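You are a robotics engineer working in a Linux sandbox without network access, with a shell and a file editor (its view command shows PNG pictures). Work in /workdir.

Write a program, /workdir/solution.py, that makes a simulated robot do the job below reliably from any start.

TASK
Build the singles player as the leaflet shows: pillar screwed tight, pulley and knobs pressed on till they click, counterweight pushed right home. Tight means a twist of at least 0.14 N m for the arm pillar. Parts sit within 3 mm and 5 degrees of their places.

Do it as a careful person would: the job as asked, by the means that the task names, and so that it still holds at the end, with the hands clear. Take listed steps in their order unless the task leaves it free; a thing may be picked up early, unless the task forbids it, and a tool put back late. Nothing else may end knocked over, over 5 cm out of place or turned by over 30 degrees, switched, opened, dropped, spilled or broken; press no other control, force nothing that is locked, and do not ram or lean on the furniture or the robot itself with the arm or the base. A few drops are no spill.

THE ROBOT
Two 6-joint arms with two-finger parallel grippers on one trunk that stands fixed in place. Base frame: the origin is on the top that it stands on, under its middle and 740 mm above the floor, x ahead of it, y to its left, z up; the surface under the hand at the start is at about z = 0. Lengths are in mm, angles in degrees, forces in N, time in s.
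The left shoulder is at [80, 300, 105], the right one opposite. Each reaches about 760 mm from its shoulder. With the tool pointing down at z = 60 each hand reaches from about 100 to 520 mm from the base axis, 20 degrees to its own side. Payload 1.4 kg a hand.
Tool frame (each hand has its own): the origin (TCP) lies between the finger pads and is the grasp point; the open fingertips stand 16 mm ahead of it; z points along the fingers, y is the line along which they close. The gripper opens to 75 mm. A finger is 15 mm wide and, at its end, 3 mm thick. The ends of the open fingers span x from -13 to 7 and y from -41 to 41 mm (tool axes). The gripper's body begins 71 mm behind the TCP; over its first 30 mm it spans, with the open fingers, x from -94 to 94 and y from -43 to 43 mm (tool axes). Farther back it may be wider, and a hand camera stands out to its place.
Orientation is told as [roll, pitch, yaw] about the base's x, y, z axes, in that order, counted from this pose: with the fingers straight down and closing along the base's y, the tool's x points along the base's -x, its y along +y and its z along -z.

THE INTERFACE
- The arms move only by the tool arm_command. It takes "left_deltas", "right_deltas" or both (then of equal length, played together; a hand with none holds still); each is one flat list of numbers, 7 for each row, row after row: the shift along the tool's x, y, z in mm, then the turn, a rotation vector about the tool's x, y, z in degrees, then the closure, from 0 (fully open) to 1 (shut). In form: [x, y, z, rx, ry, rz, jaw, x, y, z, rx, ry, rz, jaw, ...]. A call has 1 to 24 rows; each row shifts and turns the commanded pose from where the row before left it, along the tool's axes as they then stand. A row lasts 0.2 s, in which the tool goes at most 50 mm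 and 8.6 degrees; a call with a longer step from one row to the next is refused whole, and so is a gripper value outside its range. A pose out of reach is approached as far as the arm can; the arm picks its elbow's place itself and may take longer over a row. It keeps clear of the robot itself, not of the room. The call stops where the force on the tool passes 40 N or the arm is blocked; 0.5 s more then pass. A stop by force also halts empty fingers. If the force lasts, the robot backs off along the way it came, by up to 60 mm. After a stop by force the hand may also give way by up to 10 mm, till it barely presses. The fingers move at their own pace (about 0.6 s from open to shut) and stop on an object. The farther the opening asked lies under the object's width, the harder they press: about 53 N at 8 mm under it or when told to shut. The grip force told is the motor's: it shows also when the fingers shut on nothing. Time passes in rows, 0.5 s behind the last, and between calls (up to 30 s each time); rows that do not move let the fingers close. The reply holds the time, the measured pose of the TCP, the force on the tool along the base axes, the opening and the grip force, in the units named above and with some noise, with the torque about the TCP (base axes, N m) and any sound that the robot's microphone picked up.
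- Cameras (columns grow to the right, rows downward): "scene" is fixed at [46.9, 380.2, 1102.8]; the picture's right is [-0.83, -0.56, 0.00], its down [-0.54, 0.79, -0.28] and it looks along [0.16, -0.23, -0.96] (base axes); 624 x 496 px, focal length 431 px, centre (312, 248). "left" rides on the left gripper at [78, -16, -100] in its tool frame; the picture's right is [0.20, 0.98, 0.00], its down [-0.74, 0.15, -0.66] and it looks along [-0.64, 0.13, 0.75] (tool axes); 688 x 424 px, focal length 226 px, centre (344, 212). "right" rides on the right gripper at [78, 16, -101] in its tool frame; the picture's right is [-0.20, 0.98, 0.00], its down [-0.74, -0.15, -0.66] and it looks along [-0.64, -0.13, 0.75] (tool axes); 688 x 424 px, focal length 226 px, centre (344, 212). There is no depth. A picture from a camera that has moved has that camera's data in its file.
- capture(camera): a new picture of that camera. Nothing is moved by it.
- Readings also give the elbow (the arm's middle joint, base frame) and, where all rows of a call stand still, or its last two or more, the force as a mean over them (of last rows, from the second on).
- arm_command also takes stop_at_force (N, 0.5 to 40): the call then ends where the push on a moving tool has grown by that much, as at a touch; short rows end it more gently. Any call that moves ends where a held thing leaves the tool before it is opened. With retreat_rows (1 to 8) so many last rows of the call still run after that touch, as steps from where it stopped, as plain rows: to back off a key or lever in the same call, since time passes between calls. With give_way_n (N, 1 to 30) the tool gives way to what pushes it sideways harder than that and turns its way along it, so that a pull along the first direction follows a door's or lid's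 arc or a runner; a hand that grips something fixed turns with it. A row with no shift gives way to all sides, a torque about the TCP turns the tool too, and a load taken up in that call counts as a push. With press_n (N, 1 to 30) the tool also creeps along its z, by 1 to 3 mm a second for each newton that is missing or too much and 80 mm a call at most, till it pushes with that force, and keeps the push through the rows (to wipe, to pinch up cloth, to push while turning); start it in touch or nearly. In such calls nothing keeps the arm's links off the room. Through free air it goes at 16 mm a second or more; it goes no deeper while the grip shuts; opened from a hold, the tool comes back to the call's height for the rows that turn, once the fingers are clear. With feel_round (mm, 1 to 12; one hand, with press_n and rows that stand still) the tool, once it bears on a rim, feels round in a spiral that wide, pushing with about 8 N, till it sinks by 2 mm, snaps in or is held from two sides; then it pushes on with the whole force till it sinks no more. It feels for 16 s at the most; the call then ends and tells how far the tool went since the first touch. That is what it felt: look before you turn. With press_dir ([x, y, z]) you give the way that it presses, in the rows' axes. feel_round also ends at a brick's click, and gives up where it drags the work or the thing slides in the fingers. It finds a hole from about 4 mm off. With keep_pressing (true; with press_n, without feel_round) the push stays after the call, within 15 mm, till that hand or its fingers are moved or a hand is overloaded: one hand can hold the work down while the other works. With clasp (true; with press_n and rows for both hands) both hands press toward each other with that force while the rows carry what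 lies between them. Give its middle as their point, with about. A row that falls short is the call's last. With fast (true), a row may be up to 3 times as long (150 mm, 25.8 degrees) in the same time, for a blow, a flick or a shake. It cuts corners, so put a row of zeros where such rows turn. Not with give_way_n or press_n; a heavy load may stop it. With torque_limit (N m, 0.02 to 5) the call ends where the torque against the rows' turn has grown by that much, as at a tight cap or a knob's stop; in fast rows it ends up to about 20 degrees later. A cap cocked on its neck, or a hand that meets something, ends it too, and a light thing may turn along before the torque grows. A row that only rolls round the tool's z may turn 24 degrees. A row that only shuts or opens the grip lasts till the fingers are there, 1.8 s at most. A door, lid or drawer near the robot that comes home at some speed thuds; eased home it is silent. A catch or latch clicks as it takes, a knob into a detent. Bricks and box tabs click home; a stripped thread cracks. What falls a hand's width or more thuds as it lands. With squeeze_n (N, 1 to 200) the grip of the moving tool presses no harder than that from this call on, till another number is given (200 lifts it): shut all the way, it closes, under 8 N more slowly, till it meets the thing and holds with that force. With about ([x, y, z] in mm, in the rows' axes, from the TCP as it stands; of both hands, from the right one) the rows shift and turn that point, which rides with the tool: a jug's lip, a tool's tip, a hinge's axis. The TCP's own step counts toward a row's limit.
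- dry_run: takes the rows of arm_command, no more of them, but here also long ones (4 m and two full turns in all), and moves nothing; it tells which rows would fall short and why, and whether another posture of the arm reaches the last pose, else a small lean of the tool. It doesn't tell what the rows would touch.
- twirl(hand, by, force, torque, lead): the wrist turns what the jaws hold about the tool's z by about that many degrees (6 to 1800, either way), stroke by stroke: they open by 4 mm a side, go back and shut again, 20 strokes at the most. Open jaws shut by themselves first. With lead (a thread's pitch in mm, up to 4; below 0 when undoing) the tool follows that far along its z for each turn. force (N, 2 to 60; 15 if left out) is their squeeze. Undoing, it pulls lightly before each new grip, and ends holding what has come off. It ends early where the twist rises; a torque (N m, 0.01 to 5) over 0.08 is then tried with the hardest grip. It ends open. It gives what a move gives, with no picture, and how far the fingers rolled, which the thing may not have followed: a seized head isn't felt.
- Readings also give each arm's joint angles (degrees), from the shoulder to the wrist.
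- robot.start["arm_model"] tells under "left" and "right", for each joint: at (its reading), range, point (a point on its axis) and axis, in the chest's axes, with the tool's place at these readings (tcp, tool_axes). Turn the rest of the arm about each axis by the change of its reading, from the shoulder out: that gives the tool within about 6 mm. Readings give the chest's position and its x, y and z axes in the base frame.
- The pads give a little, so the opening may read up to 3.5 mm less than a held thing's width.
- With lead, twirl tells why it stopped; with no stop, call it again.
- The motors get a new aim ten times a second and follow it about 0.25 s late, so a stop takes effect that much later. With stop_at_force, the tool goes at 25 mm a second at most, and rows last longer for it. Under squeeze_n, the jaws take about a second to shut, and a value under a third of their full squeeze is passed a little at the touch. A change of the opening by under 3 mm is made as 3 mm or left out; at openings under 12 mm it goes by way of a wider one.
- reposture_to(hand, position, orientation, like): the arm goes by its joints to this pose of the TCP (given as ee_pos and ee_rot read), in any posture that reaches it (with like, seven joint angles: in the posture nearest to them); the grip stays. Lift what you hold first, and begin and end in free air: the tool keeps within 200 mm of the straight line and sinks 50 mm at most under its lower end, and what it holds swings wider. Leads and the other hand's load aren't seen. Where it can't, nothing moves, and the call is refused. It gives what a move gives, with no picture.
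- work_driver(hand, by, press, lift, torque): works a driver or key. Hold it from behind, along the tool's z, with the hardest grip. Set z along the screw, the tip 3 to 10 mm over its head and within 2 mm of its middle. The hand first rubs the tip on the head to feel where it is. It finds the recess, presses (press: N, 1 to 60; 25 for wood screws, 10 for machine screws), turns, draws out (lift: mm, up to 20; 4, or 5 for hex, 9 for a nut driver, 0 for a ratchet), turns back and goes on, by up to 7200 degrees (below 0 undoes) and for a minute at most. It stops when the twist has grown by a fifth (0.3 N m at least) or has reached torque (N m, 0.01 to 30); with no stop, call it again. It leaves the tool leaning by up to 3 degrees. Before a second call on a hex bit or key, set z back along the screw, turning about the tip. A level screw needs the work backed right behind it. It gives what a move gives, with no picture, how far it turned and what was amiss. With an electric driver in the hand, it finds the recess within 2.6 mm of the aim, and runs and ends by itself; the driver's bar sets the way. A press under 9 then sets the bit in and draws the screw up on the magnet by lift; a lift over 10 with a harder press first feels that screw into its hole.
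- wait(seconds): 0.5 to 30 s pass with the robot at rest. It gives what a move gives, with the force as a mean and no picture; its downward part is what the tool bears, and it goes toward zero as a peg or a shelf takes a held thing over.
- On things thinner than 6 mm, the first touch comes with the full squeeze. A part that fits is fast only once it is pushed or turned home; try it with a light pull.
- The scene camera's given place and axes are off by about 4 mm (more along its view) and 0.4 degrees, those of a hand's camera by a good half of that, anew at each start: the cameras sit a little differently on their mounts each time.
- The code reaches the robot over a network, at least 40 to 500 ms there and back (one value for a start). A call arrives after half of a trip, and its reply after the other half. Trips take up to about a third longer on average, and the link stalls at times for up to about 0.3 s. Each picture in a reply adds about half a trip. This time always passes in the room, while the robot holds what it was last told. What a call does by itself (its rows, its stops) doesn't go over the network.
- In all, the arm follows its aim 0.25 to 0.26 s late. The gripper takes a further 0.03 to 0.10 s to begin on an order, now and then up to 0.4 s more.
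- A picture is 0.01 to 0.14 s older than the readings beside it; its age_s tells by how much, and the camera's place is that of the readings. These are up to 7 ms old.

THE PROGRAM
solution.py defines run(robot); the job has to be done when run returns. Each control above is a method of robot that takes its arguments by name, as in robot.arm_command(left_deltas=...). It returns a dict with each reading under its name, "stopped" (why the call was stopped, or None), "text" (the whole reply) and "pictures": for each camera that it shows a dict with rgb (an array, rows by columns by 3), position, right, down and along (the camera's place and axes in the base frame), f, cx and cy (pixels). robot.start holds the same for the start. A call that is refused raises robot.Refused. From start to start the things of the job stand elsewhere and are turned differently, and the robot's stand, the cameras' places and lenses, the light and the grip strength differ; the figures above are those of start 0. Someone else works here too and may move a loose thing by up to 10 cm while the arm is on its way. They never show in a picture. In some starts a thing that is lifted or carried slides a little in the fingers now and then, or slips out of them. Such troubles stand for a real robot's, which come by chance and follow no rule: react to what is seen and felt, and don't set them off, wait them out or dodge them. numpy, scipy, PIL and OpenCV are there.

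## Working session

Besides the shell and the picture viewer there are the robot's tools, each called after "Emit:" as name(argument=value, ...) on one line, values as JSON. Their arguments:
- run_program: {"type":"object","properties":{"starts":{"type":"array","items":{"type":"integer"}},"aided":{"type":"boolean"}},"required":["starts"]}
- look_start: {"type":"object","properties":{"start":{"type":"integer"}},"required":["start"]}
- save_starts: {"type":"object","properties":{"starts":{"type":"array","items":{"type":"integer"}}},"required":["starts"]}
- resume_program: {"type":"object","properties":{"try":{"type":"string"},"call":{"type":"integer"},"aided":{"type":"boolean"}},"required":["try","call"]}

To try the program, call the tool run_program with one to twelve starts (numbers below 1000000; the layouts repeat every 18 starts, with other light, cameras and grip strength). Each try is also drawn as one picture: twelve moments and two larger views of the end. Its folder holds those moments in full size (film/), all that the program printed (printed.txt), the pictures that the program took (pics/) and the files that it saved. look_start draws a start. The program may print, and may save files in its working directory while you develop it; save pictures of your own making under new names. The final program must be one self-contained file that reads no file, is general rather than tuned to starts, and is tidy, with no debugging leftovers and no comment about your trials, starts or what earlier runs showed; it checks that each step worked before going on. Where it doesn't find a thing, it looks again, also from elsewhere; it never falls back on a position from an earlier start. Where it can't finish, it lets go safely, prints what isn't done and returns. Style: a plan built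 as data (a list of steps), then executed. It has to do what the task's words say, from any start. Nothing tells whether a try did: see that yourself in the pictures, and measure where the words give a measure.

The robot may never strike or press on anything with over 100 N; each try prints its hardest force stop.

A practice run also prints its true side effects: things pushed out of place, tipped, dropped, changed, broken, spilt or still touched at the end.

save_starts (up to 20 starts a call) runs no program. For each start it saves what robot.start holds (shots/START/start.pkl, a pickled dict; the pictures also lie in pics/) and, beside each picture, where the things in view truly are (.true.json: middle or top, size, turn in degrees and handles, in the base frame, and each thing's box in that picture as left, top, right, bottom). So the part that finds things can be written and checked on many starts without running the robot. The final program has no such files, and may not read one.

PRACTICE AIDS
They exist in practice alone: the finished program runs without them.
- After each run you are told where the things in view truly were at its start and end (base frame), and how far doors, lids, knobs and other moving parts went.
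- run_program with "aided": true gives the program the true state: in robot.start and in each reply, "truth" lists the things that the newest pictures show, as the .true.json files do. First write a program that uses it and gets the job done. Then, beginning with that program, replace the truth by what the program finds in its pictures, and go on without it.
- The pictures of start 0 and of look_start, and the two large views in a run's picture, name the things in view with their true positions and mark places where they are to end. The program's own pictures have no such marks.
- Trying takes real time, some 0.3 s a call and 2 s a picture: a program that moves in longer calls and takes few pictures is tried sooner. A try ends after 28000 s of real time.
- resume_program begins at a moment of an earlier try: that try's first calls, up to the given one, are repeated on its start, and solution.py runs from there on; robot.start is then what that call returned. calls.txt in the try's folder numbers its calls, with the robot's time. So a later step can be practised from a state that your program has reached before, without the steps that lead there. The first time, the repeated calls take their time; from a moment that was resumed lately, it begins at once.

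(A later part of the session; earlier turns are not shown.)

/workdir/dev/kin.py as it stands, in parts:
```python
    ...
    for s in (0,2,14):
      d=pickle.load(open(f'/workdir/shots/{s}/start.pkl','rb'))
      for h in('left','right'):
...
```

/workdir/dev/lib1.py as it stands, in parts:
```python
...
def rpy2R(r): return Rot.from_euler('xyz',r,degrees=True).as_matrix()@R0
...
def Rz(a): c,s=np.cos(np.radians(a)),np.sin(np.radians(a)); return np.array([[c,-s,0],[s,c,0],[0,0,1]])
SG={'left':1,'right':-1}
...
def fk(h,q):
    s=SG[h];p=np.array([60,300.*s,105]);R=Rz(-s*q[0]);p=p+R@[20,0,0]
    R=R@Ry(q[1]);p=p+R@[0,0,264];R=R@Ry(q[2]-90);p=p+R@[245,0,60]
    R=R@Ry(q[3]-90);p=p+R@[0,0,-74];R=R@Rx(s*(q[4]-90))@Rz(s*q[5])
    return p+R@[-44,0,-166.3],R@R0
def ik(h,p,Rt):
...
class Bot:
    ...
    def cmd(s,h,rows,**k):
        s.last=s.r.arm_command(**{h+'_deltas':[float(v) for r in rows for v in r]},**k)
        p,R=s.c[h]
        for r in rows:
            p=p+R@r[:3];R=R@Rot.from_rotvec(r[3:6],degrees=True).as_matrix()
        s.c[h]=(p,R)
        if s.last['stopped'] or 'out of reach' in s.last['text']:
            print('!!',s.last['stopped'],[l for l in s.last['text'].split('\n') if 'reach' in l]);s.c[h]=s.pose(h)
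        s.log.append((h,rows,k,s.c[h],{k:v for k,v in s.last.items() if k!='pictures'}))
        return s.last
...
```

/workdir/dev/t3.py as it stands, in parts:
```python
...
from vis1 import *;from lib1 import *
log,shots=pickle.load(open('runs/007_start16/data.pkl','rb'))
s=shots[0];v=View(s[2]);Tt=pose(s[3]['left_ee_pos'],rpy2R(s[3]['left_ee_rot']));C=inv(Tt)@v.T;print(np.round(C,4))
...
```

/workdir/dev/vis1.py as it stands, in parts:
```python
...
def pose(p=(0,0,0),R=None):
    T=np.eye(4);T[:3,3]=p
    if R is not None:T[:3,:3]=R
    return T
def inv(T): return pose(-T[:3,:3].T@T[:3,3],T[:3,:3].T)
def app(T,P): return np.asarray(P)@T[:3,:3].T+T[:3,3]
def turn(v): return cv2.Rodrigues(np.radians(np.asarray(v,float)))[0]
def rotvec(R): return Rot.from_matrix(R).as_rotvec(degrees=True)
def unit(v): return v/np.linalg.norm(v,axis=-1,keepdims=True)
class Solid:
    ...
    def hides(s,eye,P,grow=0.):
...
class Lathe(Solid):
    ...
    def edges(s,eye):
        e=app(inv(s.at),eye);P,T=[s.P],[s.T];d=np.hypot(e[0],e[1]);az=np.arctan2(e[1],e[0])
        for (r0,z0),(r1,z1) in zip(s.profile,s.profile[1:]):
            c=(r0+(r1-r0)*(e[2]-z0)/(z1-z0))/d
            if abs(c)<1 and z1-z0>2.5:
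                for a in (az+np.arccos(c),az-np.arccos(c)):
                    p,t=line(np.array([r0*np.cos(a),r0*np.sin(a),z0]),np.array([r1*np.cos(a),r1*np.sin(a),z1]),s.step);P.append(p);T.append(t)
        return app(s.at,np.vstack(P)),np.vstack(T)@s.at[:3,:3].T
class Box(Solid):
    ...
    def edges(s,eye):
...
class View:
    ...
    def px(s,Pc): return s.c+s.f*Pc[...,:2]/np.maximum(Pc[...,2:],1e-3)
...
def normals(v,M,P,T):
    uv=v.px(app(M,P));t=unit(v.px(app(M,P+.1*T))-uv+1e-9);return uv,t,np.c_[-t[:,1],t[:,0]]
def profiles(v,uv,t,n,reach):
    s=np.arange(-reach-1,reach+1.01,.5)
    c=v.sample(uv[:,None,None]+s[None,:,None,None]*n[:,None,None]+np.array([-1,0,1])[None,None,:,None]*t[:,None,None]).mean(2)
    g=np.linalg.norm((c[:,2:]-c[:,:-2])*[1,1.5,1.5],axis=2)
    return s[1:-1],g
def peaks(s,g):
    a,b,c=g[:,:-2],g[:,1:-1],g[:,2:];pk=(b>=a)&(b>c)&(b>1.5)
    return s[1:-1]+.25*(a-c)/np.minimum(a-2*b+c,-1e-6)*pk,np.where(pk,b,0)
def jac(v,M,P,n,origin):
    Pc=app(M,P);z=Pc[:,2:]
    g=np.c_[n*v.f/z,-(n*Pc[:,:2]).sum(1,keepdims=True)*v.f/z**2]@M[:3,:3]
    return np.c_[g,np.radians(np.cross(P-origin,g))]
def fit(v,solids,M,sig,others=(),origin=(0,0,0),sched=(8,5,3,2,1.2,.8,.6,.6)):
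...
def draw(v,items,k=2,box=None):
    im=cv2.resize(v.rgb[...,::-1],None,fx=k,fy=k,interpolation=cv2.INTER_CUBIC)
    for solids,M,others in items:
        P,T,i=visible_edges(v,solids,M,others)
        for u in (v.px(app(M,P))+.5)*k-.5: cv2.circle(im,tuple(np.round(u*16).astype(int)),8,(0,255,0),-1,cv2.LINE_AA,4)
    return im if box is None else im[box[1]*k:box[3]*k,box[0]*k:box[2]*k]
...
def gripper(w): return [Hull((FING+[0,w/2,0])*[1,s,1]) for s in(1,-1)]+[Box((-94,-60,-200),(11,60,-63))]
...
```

View /workdir/dev/v.png

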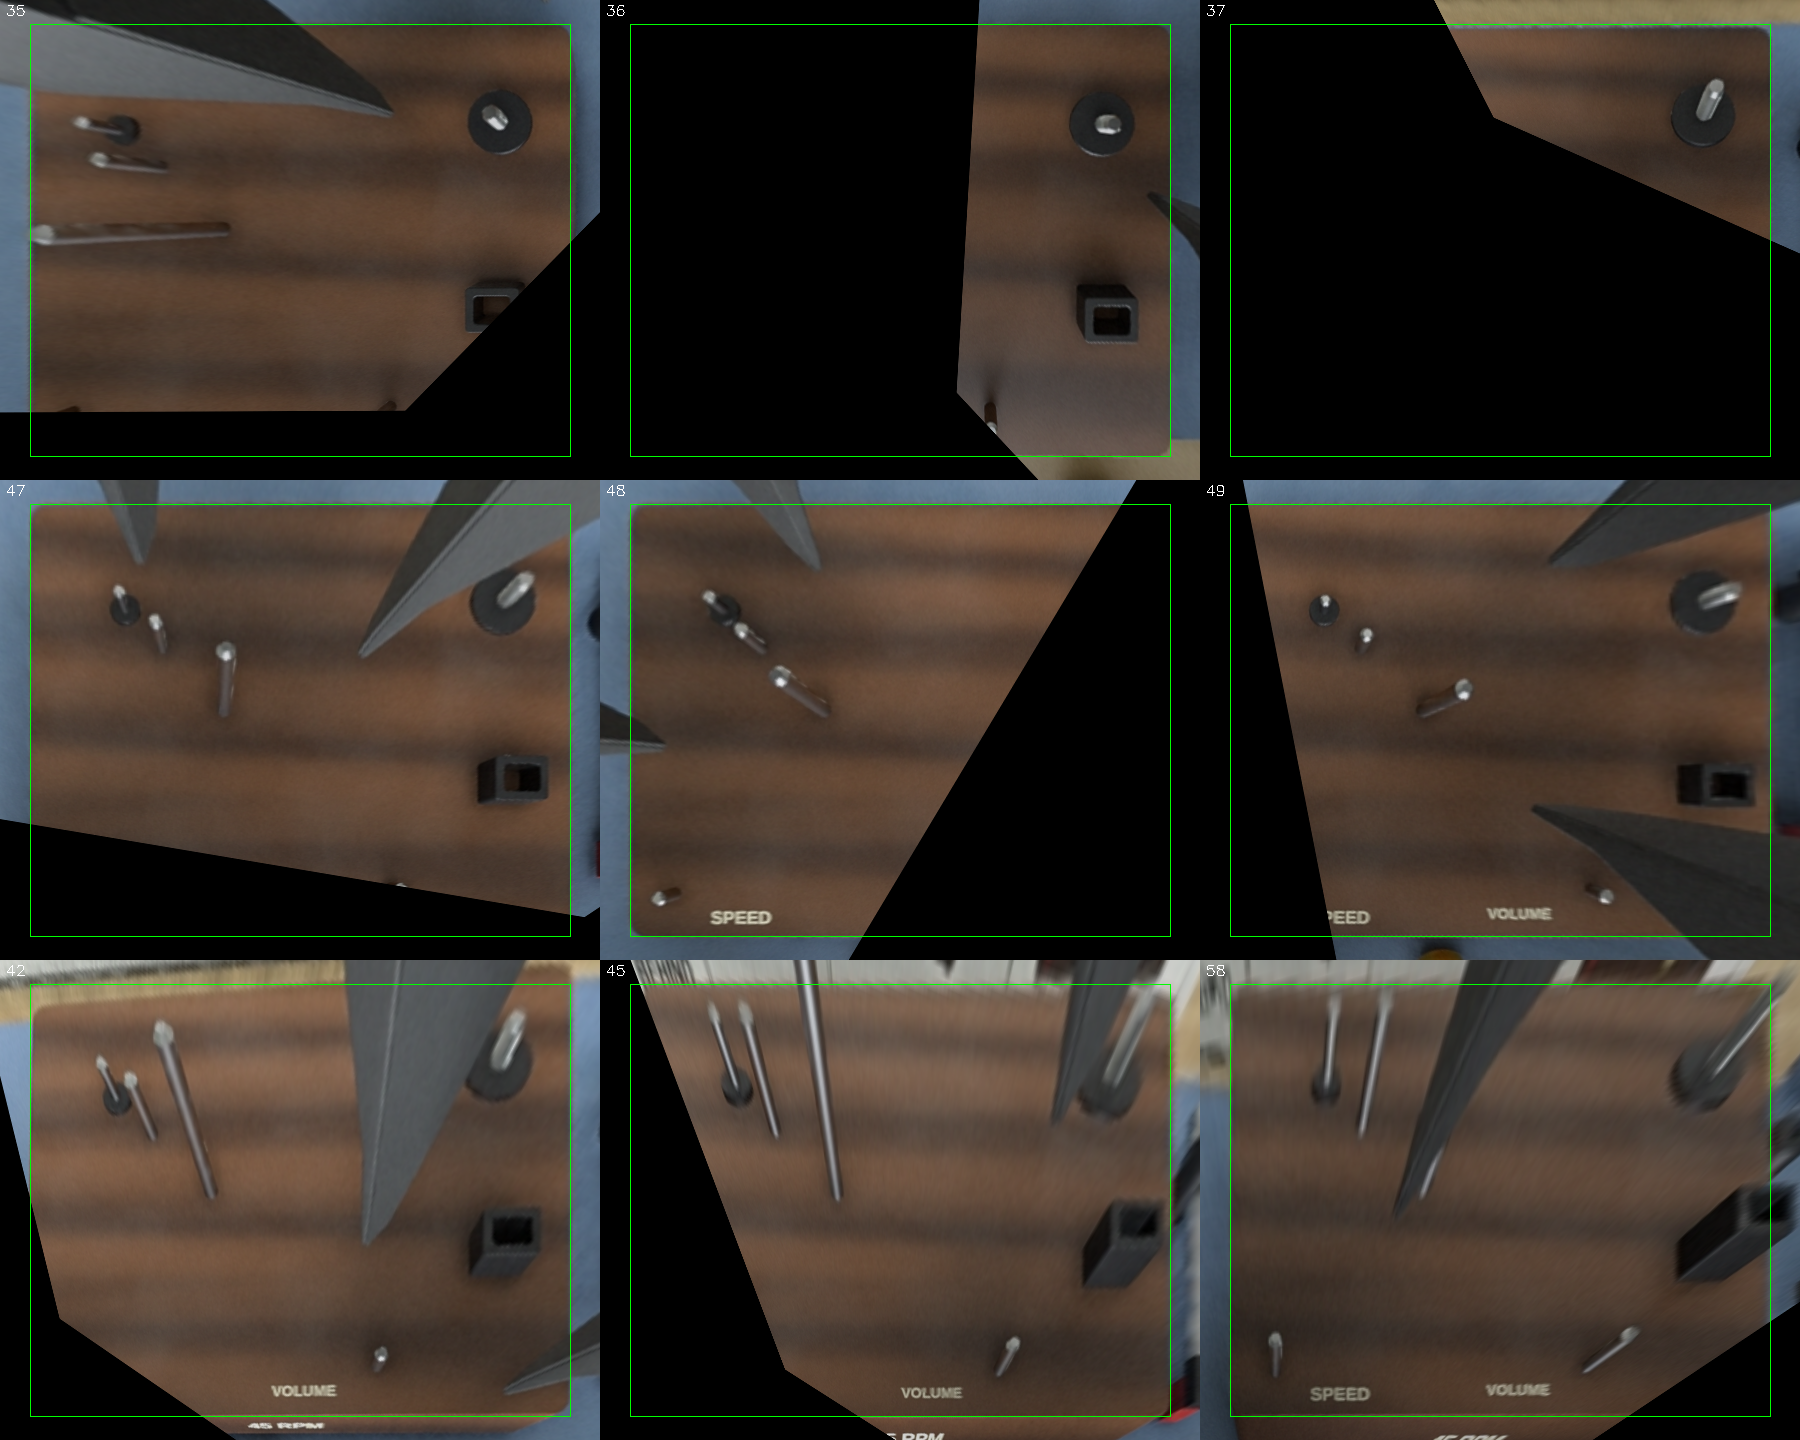

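```bash
cd /workdir; cat > dev/ba.py <<'E'
import sys;sys.path.insert(0,'dev')
from vis1 import *;from lib1 import *
np.set_printoptions(suppress=True,precision=2,linewidth=200)
def all_edges(solids,eye):
    E=[s.edges(eye) for s in solids];return [e[0] for e in E],[e[1] for e in E]
def vis_mask(v,solids,M,P,others):
    eye=inv(M)[:3,3];Pc=app(M,P);uv=v.px(Pc);H,W=v.rgb.shape[:2]
    k=(Pc[:,2]>20)&(uv[:,0]>3)&(uv[:,0]<W-4)&(uv[:,1]>3)&(uv[:,1]<H-4)
    for s in solids: k&=~s.hides(eye,P)
    for so,Mo,g in others:
        Q=app(inv(Mo)@M,P)
        for s in so:k&=~s.hides(inv(Mo)[:3,3],Q,g)
    return k
def bundle(build,g0,gsig,obs,vsig,sched,extra=None):
    """obs: list of [view,M,others]; geometry dict g0"""
    names=[k for k in g0 if gsig.get(k,2)>0];g=dict(g0);n=len(names);X=np.zeros((len(obs),6))
    for sg in sched:
        base=build(g);pert=[build({**g,k:g[k]+1e-3}) for k in names]
        H=np.zeros((n+6*len(obs),)*2);B=np.zeros(len(H));sc=[]
        for j,(v,M,oth) in enumerate(obs):
            eye=inv(M)[:3,3];Ps,Ts=all_edges(base,eye);P,T=np.vstack(Ps),np.vstack(Ts);k=vis_mask(v,base,M,P,oth)
            if k.sum()<3: sc.append(0);continue
            D=[]
            for pm in pert:
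                Pp,_=all_edges(pm,eye);D.append(np.vstack([(a-b)*1e3 if a.shape==b.shape else b*0 for a,b in zip(Pp,Ps)])[k])
            P,T=P[k],T[k];uv,t,nn=normals(v,M,P,T);off,st=peaks(*profiles(v,uv,t,nn,np.ceil(2.5*sg)));J=jac(v,M,P,nn,eye)
            st=st**2/(st**2+36)*np.sqrt(st);w=st*np.exp(-.5*(off/sg)**2);tot=w.sum(1);r=(w*off).sum(1)/(tot+1e-9);w=tot/(tot+.5);sc.append(w.mean());w=w/(4*sg*sg)
            Jf=np.c_[np.array([(J[:,:3]*d).sum(1) for d in D]).T,J];ix=np.r_[:n,n+6*j:n+6*j+6]
            H[np.ix_(ix,ix)]+=Jf.T@(Jf*w[:,None]);B[ix]+=Jf.T@(w*r)
        W=1/np.r_[[gsig.get(k,2) for k in names],np.tile(vsig,len(obs))]**2;cur=np.r_[[g[k]-g0[k] for k in names],X.ravel()]
        d=np.linalg.solve(H+np.diag(W),B-W*cur)
        for k,dd in zip(names,d): g[k]+=dd
        for j,o in enumerate(obs):
            dd=d[n+6*j:n+6*j+6];X[j]+=dd;eye=inv(o[1])[:3,3];R=turn(dd[3:]);o[1]=o[1]@pose(eye+dd[:3]-R@eye,R)
    sd=np.sqrt(np.diag(np.linalg.inv(H+np.diag(W))))
    print({k:(round(float(g[k]),2),round(float(s),2)) for k,s in zip(names,sd)});print(np.array(sc))
    return g
E
cat > dev/t7.py <<'E'
from ba import *
log,shots=pickle.load(open('runs/006_start0/data.pkl','rb'))
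CM=pickle.load(open('dev/x6.pkl','rb'))
ids=list(range(35,60));V={i:View(shots[i][2]) for i in ids};g=gripper(75)
Tt={i:pose(shots[i][3]['left_ee_pos'],rpy2R(shots[i][3]['left_ee_rot'])) for i in ids}
oth={i:[(g,inv(V[i].T)@Tt[i],3)] for i in ids}
Tp=pose((340,160,45),Rz(-90))
G=dict(th=28,rnd=8,hy=107.6,sp_x=-37.5,sp_y=5,sp_r=3.5,sp_h=49,id_x=-68.5,id_y=35.5,id_r=3,id_h=20,mo_x=-88,mo_y=55,mo_r=2.5,mo_h=14,st_x=101,st_y=58.5,st_r=4,st_h=14,vo_x=46,vo_y=-84,vo_r=3,vo_h=12,se_x=-112.5,se_y=-86.5,se_r=3,se_h=12,c=1.4,d_r=16,d_h=2,m_r=7.5,m_h=2,so_x=101.5,so_y=-31.5,so_a=12,so_b=10,so_h=14,so_ia=8.5,so_ib=6.5)
def build(g):
    pin=lambda n:Lathe([(g[n+'_r'],0),(g[n+'_r'],g[n+'_h']-g['c']),(g[n+'_r']-g['c'],g[n+'_h'])],pose((g[n+'_x'],g[n+'_y'],0)),step=1)
    a,b,h=g['so_ia'],g['so_ib'],g['so_h'];c=[(a,b,h),(-a,b,h),(-a,-b,h),(a,-b,h)]
    return [Box((-135,-g['hy'],-g['th']),(135,g['hy'],0),g['rnd'],step=3)]+[pin(n) for n in('sp','id','mo','st','vo','se')]+[Lathe([(g['d_r'],0),(g['d_r'],g['d_h'])],pose((g['st_x'],g['st_y'],0))),Lathe([(g['m_r'],0),(g['m_r'],g['m_h'])],pose((g['mo_x'],g['mo_y'],0))),Box((-g['so_a'],-g['so_b'],0),(g['so_a'],g['so_b'],h),2,pose((g['so_x'],g['so_y'],0)),marks=list(zip(c,c[1:]+c[:1])))]
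if __name__=='__main__':
  obs=[[V[i],inv(CM[i])@Tp,oth[i]] for i in ids]
  pl=build(G)
  for i,o in zip(ids,obs):
    best=(0,)
    for M0 in [o[1]]+[inv(CM[j])@V[j].T@inv(V[i].T)@Tp for j in (47,48,49,38)]:
        M,r=fit(o[0],pl,M0,[6,6,6,2,2,2],o[2],origin=inv(M0)[:3,3],sched=(4,3,2,1.5,1,.7))
        if r['w'].mean()>best[0]:best=(r['w'].mean(),M)
    o[1]=best[1]
  g=bundle(build,G,{},obs,[6,6,6,2,2,2],[2,2,1.5,1.5,1,1,1,.7,.7,.7,.5,.5,.5,.5])
  for i,o in zip(ids,obs): CM[i]=Tp@inv(o[1])
  pickle.dump((g,CM),open('dev/x7.pkl','wb'))
  pl=build(g)
  ims=[draw(V[i],[(pl,inv(CM[i])@Tp,oth[i])],k=3,box=(240,10,460,210)) for i in (35,37,41,45,47,54)]
  cv2.imwrite('dev/v.png',np.vstack([np.hstack(ims[i:i+3]) for i in(0,3)]))
E
time python3 dev/t7.py
```

```text
{'th': (30.47, 0.1), 'rnd': (7.46, 0.16), 'hy': (107.91, 0.05), 'sp_x': (-38.06, 0.07), 'sp_y': (4.99, 0.08), 'sp_r': (3.5, 0.02), 'sp_h': (46.61, 0.07), 'id_x': (-68.42, 0.06), 'id_y': (36.69, 0.08), 'id_r': (2.15, 0.03), 'id_h': (18.5, 0.1), 'mo_x': (-87.24, 0.06), 'mo_y': (54.85, 0.08), 'mo_r': (1.75, 0.04), 'mo_h': (12.81, 0.1), 'st_x': (100.37, 0.06), 'st_y': (58.34, 0.07), 'st_r': (4.1, 0.03), 'st_h': (12.78, 0.07), 'vo_x': (45.16, 0.07), 'vo_y': (-84.17, 0.07), 'vo_r': (2.97, 0.03), 'vo_h': (9.89, 0.08), 'se_x': (-112.21, 0.08), 'se_y': (-86.28, 0.08), 'se_r': (2.96, 0.04), 'se_h': (10.07, 0.1), 'c': (-0.05, 0.02), 'd_r': (16.03, 0.03), 'd_h': (1.08, 0.07), 'm_r': (7.64, 0.04), 'm_h': (0.58, 0.1), 'so_x': (100.5, 0.05), 'so_y': (-31.95, 0.07), 'so_a': (12.22, 0.04), 'so_b': (10.25, 0.03), 'so_h': (11.71, 0.05), 'so_ia': (8.41, 0.06), 'so_ib': (6.28, 0.05)}
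[0.73 0.78 0.78 0.71 0.75 0.78 0.74 0.75 0.79 0.81 0.71 0.73 0.73 0.75 0.73 0.72 0.75 0.71 0.75 0.71 0.78 0.71 0.75 0.73 0.76]
real	0m25.030s
user	0m38.580s
sys	0m0.247s
```

View /workdir/dev/v.png

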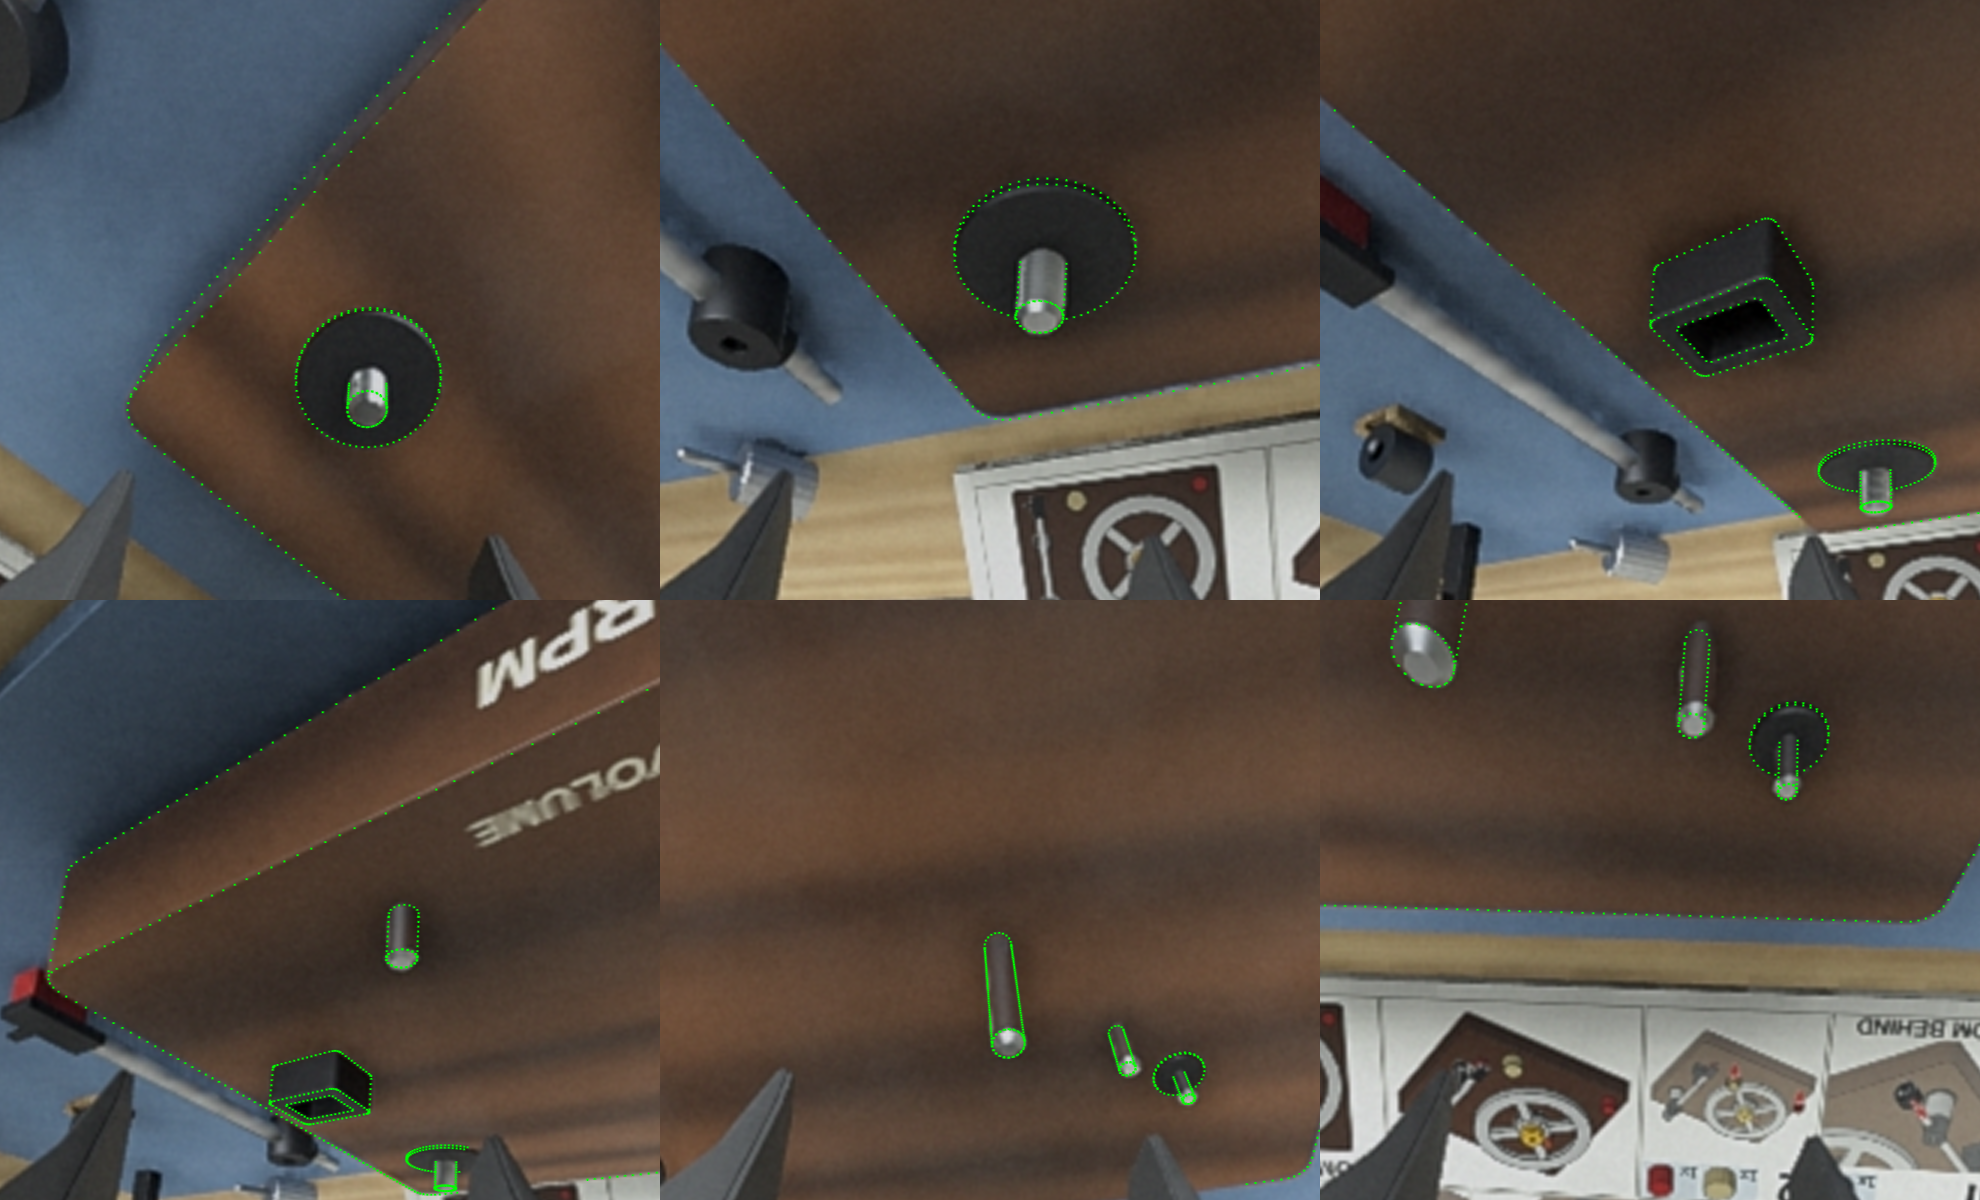

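```bash
cd /workdir; cat > dev/t8.py <<'E'
from t7 import *
from scipy.optimize import least_squares
G.update(th=30,rnd=7.5,hy=107.8,c=.01,sp_x=-38,sp_y=5,sp_h=46.6,id_x=-68.6,id_y=35.8,id_r=3,id_h=18.6,mo_x=-87,mo_y=54,mo_r=2.5,mo_h=12.8,st_x=100,st_y=58,st_h=12.8,vo_x=45,vo_y=-84,vo_h=10,se_x=-112,se_y=-86,se_h=10,d_h=1.2,m_h=1,so_x=100,so_y=-32,so_h=12)
_,CM=pickle.load(open('dev/x7.pkl','rb'))
obs=[[V[i],inv(CM[i])@Tp,oth[i]] for i in ids]
g=bundle(build,G,dict(c=0,id_r=0,mo_r=0),obs,[6,6,6,2,2,2],[1,1,.7,.7,.7,.5,.5,.5,.5])
pl=build(g);Tp=pose((340,160,46),Rz(-90));I={}
for i,o in zip(ids,obs):
    M,r=fit(o[0],pl,o[1],[6,6,6,2,2,2],o[2],origin=inv(o[1])[:3,3],sched=(.6,.6));CM[i]=Tp@inv(M);I[i]=r['A']
C0=pose((78.2,-16,-100.6),Rot.from_matrix(np.c_[[.2025,.9793,0],[-.7385,.1527,-.6568],[-.6432,.133,.7541]]).as_matrix())
Tt2={i:V[i].T@inv(C0) for i in ids};Q={i:ik('left',Tt2[i][:3,3],Tt2[i][:3,:3]) for i in ids}
pickle.dump((CM,Q,I,C0),open('dev/x8.pkl','wb'))
E
python3 dev/t8.py; cat > dev/t9.py <<'E'
from ba import *
from scipy.optimize import least_squares
CM,Q,I,C0=pickle.load(open('dev/x8.pkl','rb'))
def gtorque(q):
    # rough gravity levers for shoulder, elbow, wrist pitch
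    a=np.radians(q[1]);b=np.radians(q[1]+q[2]-90);c=np.radians(q[1]+q[2]+q[3]-180)
    w=-0.8*np.sin(c)*130; e=w+245*np.cos(b)*1.8+60*np.sin(b)*1.8;s=e+264*np.sin(a)*3
    return np.array([0,s/1000,e/1000,w/100,0,0])
def mk(mode):
    def res(x,full=False):
        r=[]
        for i in CM:
            q=Q[i]+x[:6]
            if mode>=1:q=q+x[12:18]*gtorque(Q[i])
            if mode>=2:q=q+x[18:24]*(Q[i]-[0,20,90,70,90,0])/100
            T=pose(x[24:27])@pose(*fk('left',q))@pose(x[6:9],turn(x[9:12]))
            E=inv(T)@CM[i]@inv(C0);r.append(np.r_[E[:3,3],rotvec(E[:3,:3])])
        r=np.array(r)
        if full:return r
        return np.r_[(r/[1,1,1,.3,.3,.3]).ravel(),x[:6]/5,x[6:9]/2,x[9:12]/.5,x[12:24]/3,x[24:27]/(3 if mode==3 else .3)]
    return res
for mode in (0,1,2,3):
    f=mk(mode);s=least_squares(f,np.zeros(27));print(mode,s.x[:6],s.x[6:12],s.x[12:18],s.x[18:24],s.x[24:],'\n rms',f(s.x,True).std(0))
    if mode in(1,):
        for i,r in zip(CM,f(s.x,True)):print(i,r,Q[i].round(0))
E
python3 dev/t9.py
```

```text
{'th': (30.41, 0.1), 'rnd': (7.5, 2.0), 'hy': (107.94, 0.05), 'sp_x': (-38.18, 0.07), 'sp_y': (5.16, 0.07), 'sp_r': (3.51, 0.02), 'sp_h': (46.44, 0.07), 'id_x': (-69.17, 0.06), 'id_y': (36.19, 0.07), 'id_h': (17.85, 0.08), 'mo_x': (-87.36, 0.06), 'mo_y': (54.5, 0.08), 'mo_h': (12.05, 0.09), 'st_x': (100.36, 0.06), 'st_y': (58.38, 0.07), 'st_r': (4.12, 0.03), 'st_h': (12.8, 0.07), 'vo_x': (45.05, 0.07), 'vo_y': (-84.16, 0.07), 'vo_r': (2.99, 0.03), 'vo_h': (9.83, 0.08), 'se_x': (-112.29, 0.08), 'se_y': (-86.32, 0.08), 'se_r': (2.98, 0.03), 'se_h': (10.05, 0.1), 'd_r': (16.04, 0.03), 'd_h': (1.05, 0.07), 'm_r': (7.57, 0.04), 'm_h': (0.8, 0.1), 'so_x': (100.45, 0.05), 'so_y': (-31.93, 0.07), 'so_a': (12.23, 0.04), 'so_b': (10.25, 0.03), 'so_h': (11.69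, 0.05), 'so_ia': (8.42, 0.06), 'so_ib': (6.29, 0.05)}
[0.74 0.78 0.77 0.71 0.76 0.78 0.74 0.77 0.79 0.81 0.72 0.74 0.73 0.8  0.73 0.73 0.74 0.74 0.77 0.74 0.77 0.72 0.76 0.72 0.76]
0 [ 1.96 -2.52  2.66 -4.59  1.83 -0.14] [ 1.56  0.31 -5.65 -0.32 -0.39 -0.01] [ 0. -0.  0.  0.  0. -0.] [ 0. -0. -0.  0.  0.  0.] [-4.04 -0.03 -0.09] 
 rms [2.65 2.83 3.12 0.46 0.33 0.23]
1 [ 2.01 -5.18  4.74 -3.71  1.83 -0.1 ] [ 1.18  0.34  0.13 -0.32 -0.21 -0.02] [ 0.    2.73 -5.2   2.13  0.   -0.  ] [-0. -0.  0.  0. -0. -0.] [-2.99 -0.54 -0.17] 
 rms [2.63 2.9  1.46 0.42 0.41 0.23]
35 [-1.74  2.52  0.6   0.83 -0.52 -0.25] [27. 41. 58. 81. 90. 63.]
36 [ 1.61  0.79  1.13 -0.53 -0.08 -0.17] [ 41.  41.  57.  82.  90. -62.]
37 [-0.41  0.72  1.47  0.65 -0.58  0.44] [35. 19. 93. 38. 90. -0.]
38 [-1.77 -1.29  1.26 -0.49 -0.53 -0.36] [43. 29. 76. 74. 90. -0.]
39 [ 2.   -2.8   1.02  0.24 -0.43  0.05] [35. 22. 87. 71. 90. 61.]
40 [-3.4   2.18  0.83 -0.38  0.35 -0.3 ] [ 52.  21.  87.  71.  90. -61.]
41 [-1.74 -3.86  1.83 -0.79 -0.46  0.38] [ 44.   2. 113.  34.  90.  -0.]
42 [-1.94 -5.16  0.42 -0.34 -0.07  0.02] [ 44.  11. 101.  68.  91.  -0.]
43 [ 3.71 -3.28 -0.73  0.14 -0.12  0.06] [ 32.   4. 109.  67.  90.  59.]
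44 [-6.52  0.94  0.47 -0.03  0.6  -0.27] [ 54.   4. 108.  67.  90. -58.]
45 [-1.69 -5.56 -0.14 -0.6   0.13  0.45] [ 44. -16. 129.  37.  90.  -0.]
46 [-2.81 -5.08  0.49 -0.04 -0.3  -0.15] [43. 24. 88. 82. 90.  0.]
47 [ 1.89  0.83  0.34  0.18 -0.2  -0.02] [20. 19. 83. 78. 90.  1.]
48 [-0.67  2.06 -0.08  0.25  0.26  0.1 ] [10. 12. 93. 76. 90. 59.]
49 [ 0.35  0.06 -0.2   0.14  0.28 -0.26] [ 29.  11.  93.  76.  90. -60.]
50 [ 0.96  0.31 -0.79 -0.47 -0.1   0.21] [ 20.  -9. 115.  44.  90.  -1.]
51 [ 3.86  3.85  1.09  0.26 -0.47  0.04] [12. 30. 66. 83. 90.  0.]
52 [-3.11  3.85  0.93  0.42  0.33  0.02] [ 3. 23. 78. 80. 90. 61.]
53 [ 4.36  0.21  0.62 -0.14 -0.16 -0.3 ] [ 20.  23.  79.  79.  90. -61.]
54 [ 1.58  3.35 -0.28 -0.34 -0.38  0.19] [ 12.   2. 105.  43.  90.  -0.]
55 [ 3.1   1.05 -1.09  0.38  0.36  0.06] [  7.  -4. 117.  67.  90.  -0.]
56 [-1.92  4.89 -1.87 -0.2   0.89  0.12] [ -7. -11. 123.  68.  90.  55.]
57 [ 0.06 -2.39 -2.07  0.48  0.39 -0.32] [ 22. -11. 123.  68.  90. -55.]
58 [ 2.11  0.8  -5.43 -0.28  0.73  0.13] [  7. -34. 139.  44.  90.  -1.]
59 [ 2.42  1.09  0.2   0.56 -0.01  0.13] [  7.  10. 106.  78.  90.   0.]
2 [ 1.21 -4.26  4.99 -3.56  1.77 -0.2 ] [ 2.64  0.13  0.69 -0.35 -0.19 -0.  ] [ 0.    1.59 -6.39  3.43  0.   -0.  ] [ 2.61  2.17  0.74  2.11 -1.34 -0.73] [-2.21 -1.03 -0.15] 
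 rms [1.98 2.1  1.49 0.46 0.43 0.45]
3 [ 0.67 -1.41  0.1  -4.    1.78 -1.28] [ 2.61 -0.44 -1.41 -0.16 -0.04  0.03] [ 0.    0.56 -0.18  1.65  0.   -0.  ] [ 0.21  1.07  0.69  1.19  0.32 -0.27] [-15.93  -2.28   0.04] 
 rms [0.62 0.69 0.22 0.32 0.23 0.15]
```

```bash
cd /workdir; sed -i 's#x\[24:27\]/(3 if mode==3 else .3)#x[24:27]/30#; s/for mode in (0,1,2,3)/for mode in (0,1,2)/; s/if mode in(1,)/if mode in (0,)/' dev/t9.py; python3 dev/t9.py
```

```text
0 [ 0.55 -0.53  0.26 -4.71  1.78 -1.44] [ 2.68 -0.55 -5.42 -0.13 -0.03  0.04] [ 0. -0.  0.  0.  0. -0.] [ 0. -0. -0.  0. -0. -0.] [-18.09  -2.29  -0.23] 
 rms [0.62 0.62 0.5  0.36 0.28 0.17]
35 [-1.47  1.19  0.64 -0.29 -0.14 -0.16] [27. 41. 58. 81. 90. 63.]
36 [ 0.76  0.77  1.24  0.27  0.18 -0.08] [ 41.  41.  57.  82.  90. -62.]
37 [-0.2  -0.21  0.61  1.25  0.59  0.28] [35. 19. 93. 38. 90. -0.]
38 [-0.57  1.29  0.16 -0.59  0.02 -0.28] [43. 29. 76. 74. 90. -0.]
39 [ 0.34 -0.01  0.11 -0.34 -0.33  0.13] [35. 22. 87. 71. 90. 61.]
40 [ 0.84  0.55 -0.29 -0.12  0.32 -0.23] [ 52.  21.  87.  71.  90. -61.]
41 [ 0.26 -1.05 -0.36 -0.19  0.11  0.2 ] [ 44.   2. 113.  34.  90.  -0.]
42 [ 0.21 -0.46 -0.32 -0.44 -0.16  0.07] [ 44.  11. 101.  68.  91.  -0.]
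43 [ 0.88  0.4  -0.73  0.14 -0.33  0.1 ] [ 32.   4. 109.  67.  90.  59.]
44 [ 0.32 -0.17  0.14 -0.32  0.26 -0.22] [ 54.   4. 108.  67.  90. -58.]
45 [ 0.55 -0.8  -0.61 -0.02  0.    0.25] [ 44. -16. 129.  37.  90.  -0.]
46 [-1.58 -0.3   0.37 -0.53 -0.42 -0.11] [43. 24. 88. 82. 90.  0.]
47 [-0.04 -0.08 -0.67  0.04 -0.04  0.05] [20. 19. 83. 78. 90.  1.]
48 [ 0.26  0.34 -0.77  0.02  0.16  0.16] [10. 12. 93. 76. 90. 59.]
49 [ 0.49  0.35 -0.81  0.04  0.07 -0.21] [ 29.  11.  93.  76.  90. -60.]
50 [ 0.3  -0.6  -0.71  0.1   0.02  0.02] [ 20.  -9. 115.  44.  90.  -1.]
51 [ 0.27 -0.21  0.18  0.13  0.11  0.13] [12. 30. 66. 83. 90.  0.]
52 [-0.05 -0.22 -0.03 -0.17  0.43  0.1 ] [ 3. 23. 78. 80. 90. 61.]
53 [ 0.52  0.65 -0.16  0.12 -0.17 -0.23] [ 20.  23.  79.  79.  90. -61.]
54 [-0.23 -0.81 -0.37  0.24  0.15  0.02] [ 12.   2. 105.  43.  90.  -0.]
55 [ 0.07 -0.4   0.16  0.26 -0.28  0.1 ] [  7.  -4. 117.  67.  90.  -0.]
56 [-0.35  0.84  0.26  0.24  0.35  0.14] [ -7. -11. 123.  68.  90.  55.]
57 [-0.09 -0.23  0.29 -0.26 -0.27 -0.29] [ 22. -11. 123.  68.  90. -55.]
58 [ 0.23 -0.67  0.05  0.3  -0.02 -0.09] [  7. -34. 139.  44.  90.  -1.]
59 [-1.02 -0.29  0.26  0.08 -0.62  0.16] [  7.  10. 106.  78.  90.   0.]
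1 [ 0.6  -1.43  0.17 -4.44  1.78 -1.41] [ 2.46 -0.51 -1.98 -0.13 -0.03  0.04] [-0.    0.73  0.37  0.93  0.    0.  ] [ 0.  0.  0. -0. -0. -0.] [-17.14  -2.63   1.35] 
 rms [0.62 0.65 0.32 0.34 0.23 0.17]
2 [ 0.68 -1.02 -0.18 -4.39  1.77 -1.35] [ 2.61 -0.49 -1.43 -0.15 -0.03  0.04] [0.   0.38 0.63 1.72 0.   0.  ] [-0.07  1.02  0.71  1.53  0.43 -0.22] [-17.3   -2.1    1.82] 
 rms [0.59 0.64 0.25 0.33 0.22 0.14]
```

```bash
cd /workdir; cat > dev/t10.py <<'E'
from ba import *
CM,Q,I,C0=pickle.load(open('dev/x8.pkl','rb'))
class Wire:
    def __init__(s,segs,n=14):
        t=(np.arange(n)[:,None]+1)/(n+1);s.P=np.vstack([a+t*(b-a) for a,b in segs]);s.T=np.vstack([np.tile(unit(b-a),(n,1)) for a,b in segs])
    def edges(s,eye):return s.P,s.T
    def hides(s,eye,P,g=0):return np.zeros(len(P),bool)
PT=dict(a0=(8,-2.6,15),a1=(8,-7,-3),a2=(8.8,-24.9,-55),a3=(8.8,-24.8,-61.5),a4=(9,-4.9,-61.6),
 b0=(8,2.6,15),b1=(8,7,-3),b2=(9,23,-53),b3=(9,25,-66),b4=(8,0,14.5),b5=(9,0,-54),b6=(-2,0,14.5),b7=(-17.4,0,-.3),b8=(-41.6,0,-35.8),b9=(9,-30,-63.5),b10=(9,22,-63.5),a6=(-2,0,13.7),a7=(-20,0,-12),a8=(-39,0,-53))
SEG=[('a0','a1'),('a1','a2'),('a3','a4'),('b0','b1'),('b1','b2'),('b4','b5'),('b7','b8'),('b9','b10'),('a6','a7'),('a7','a8')]
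G={k+c:float(v) for k,p in PT.items() for c,v in zip('xyz',p)}
def segs(g,w):
    P={k:np.array([g[k+c] for c in 'xyz'])+[0,(w/2 if k[0]=='b' else -w/2),0] for k in PT};return [(P[a],P[b]) for a,b in SEG]
def mirror(p,h):
    p=dict(p)
    if h=='right':p['rgb']=np.ascontiguousarray(p['rgb'][:,::-1])
    return View(p)
views=[]
for s in range(18):
    d=pickle.load(open(f'shots/{s}/start.pkl','rb'))
    for h in SG: views.append([(mirror(d['pictures'][h],h),75.)])
log,shots=pickle.load(open('runs/007_start16/data.pkl','rb'))
for h,k in(('left',0),('right',5)): views.append([(mirror(shots[k+j][2],h),75-j*18.75) for j in range(4)])
log,shots=pickle.load(open('runs/006_start0/data.pkl','rb'))
views.append([(mirror(shots[j][2],'right'),75.) for j in (0,5,10,15,20)]);views.append([(mirror(shots[j][2],'left'),75.) for j in (35,42,47,60,69)])
names=[k for k in G if any(k[:-1] in s for s in SEG)];n=len(names);g=dict(G);X=np.zeros((len(views),6))
org=C0[:3,3]
for sg in (4,3,3,2,2,1.5,1.5,1,1,.8,.8,.6,.6,.6):
    H=np.zeros((n+6*len(views),)*2);B=np.zeros(len(H));sc=[];cache={};segsc=[]
    for j,vs in enumerate(views):
        R=turn(X[j,3:]);M=inv(C0)@pose(org+X[j,:3]-R@org,R)
        for v,w_ in vs:
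            if w_ not in cache:
                b=Wire(segs(g,w_));cache[w_]=b,[(Wire(segs({**g,k:g[k]+1e-3},w_)).P-b.P)*1e3 for k in names]
            b,D=cache[w_];P,T=b.P,b.T;uv,t,nn=normals(v,M,P,T);off,st=peaks(*profiles(v,uv,t,nn,np.ceil(2.5*sg)));J=jac(v,M,P,nn,org)
            st=st**2/(st**2+36)*np.sqrt(st);w=st*np.exp(-.5*(off/sg)**2);tot=w.sum(1);r=(w*off).sum(1)/(tot+1e-9);w=tot/(tot+.5)
            if w_<70: w[-28:]=0
            else: segsc.append(w.reshape(-1,14).mean(1))
            sc.append(w.mean());w=w/(4*sg*sg)
            Jf=np.c_[np.array([(J[:,:3]*d).sum(1) for d in D]).T,J];ix=np.r_[:n,n+6*j:n+6*j+6];H[np.ix_(ix,ix)]+=Jf.T@(Jf*w[:,None]);B[ix]+=Jf.T@(w*r)
    W=1/np.r_[[(.5 if k[-1]=='x' else 1.5) for k in names],np.tile([1.5,1.5,1.5,.2,.2,.2],len(views))]**2;d=np.linalg.solve(H+np.diag(W),B-W*np.r_[[g[k]-G[k] for k in names],X.ravel()])
    for k,dd in zip(names,d):g[k]+=dd
    X+=d[n:].reshape(-1,6)
print({k:tuple(round(float(g[k+c]),1) for c in 'xyz') for k in PT});print(np.array(sc),np.mean(segsc,0));print(X.mean(0),X.std(0));print(X[[0,39,1,38,32,36,33,37]])
ims=[]
for j,k in((2,0),(9,0),(21,0),(36,3)):
    R=turn(X[j,3:]);v,w=views[j][k];ims.append(draw(v,[([Wire(segs(g,w))],inv(C0)@pose(org+X[j,:3]-R@org,R),())],k=2,box=(130,150,530,350)))
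cv2.imwrite('dev/v.png',np.vstack([np.hstack(ims[:2]),np.hstack(ims[2:])]))
E
python3 dev/t10.py
```

```text
{'a0': (7.9, -2.2, 15.0), 'a1': (7.1, -7.2, -10.9), 'a2': (8.3, -24.6, -55.2), 'a3': (8.9, -24.8, -62.0), 'a4': (9.1, -4.9, -62.0), 'b0': (7.8, 2.4, 15.0), 'b1': (7.0, 7.6, -9.7), 'b2': (8.4, 23.3, -53.0), 'b3': (9.0, 25.0, -66.0), 'b4': (7.7, -0.8, 14.4), 'b5': (8.5, 2.5, -53.9), 'b6': (-2.0, 0.0, 14.5), 'b7': (-17.6, 0.4, 0.9), 'b8': (-42.0, 0.4, -33.5), 'b9': (8.9, -30.0, -63.9), 'b10': (8.9, 22.0, -63.8), 'a6': (-2.0, 0.8, 13.9), 'a7': (-20.0, 0.6, -10.0), 'a8': (-39.2, 0.6, -52.3)}
[0.83 0.88 0.79 0.88 0.88 0.8  0.82 0.79 0.83 0.8  0.86 0.88 0.83 0.82 0.84 0.82 0.87 0.87 0.77 0.8  0.84 0.85 0.86 0.73 0.81 0.88 0.8  0.83 0.74 0.8  0.72 0.86 0.85 0.86 0.86 0.85 0.84 0.65 0.63
 0.63 0.73 0.65 0.66 0.65 0.87 0.87 0.75 0.77 0.79 0.82 0.68 0.77 0.86 0.85] [0.83 0.84 0.76 0.81 0.82 0.85 0.87 0.75 0.82 0.87]
[-1.07  0.14 -0.26  0.02 -0.03  0.  ] [2.13 1.25 1.98 0.1  0.07 0.09]
[[-3.16  0.45  3.15  0.12 -0.04 -0.01]
 [-3.21  0.73  3.45  0.06 -0.02  0.16]
 [-1.65  0.26  0.49 -0.05 -0.05  0.05]
 [-1.56  0.54  0.47 -0.01 -0.09  0.15]
 [ 0.61 -0.74 -0.05  0.03  0.1   0.03]
 [ 0.97 -0.36  0.18 -0.13 -0.    0.29]
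 [-4.55  0.78  0.6   0.15 -0.07 -0.1 ]
 [-4.52  1.32  1.1  -0.09 -0.16  0.15]]
```

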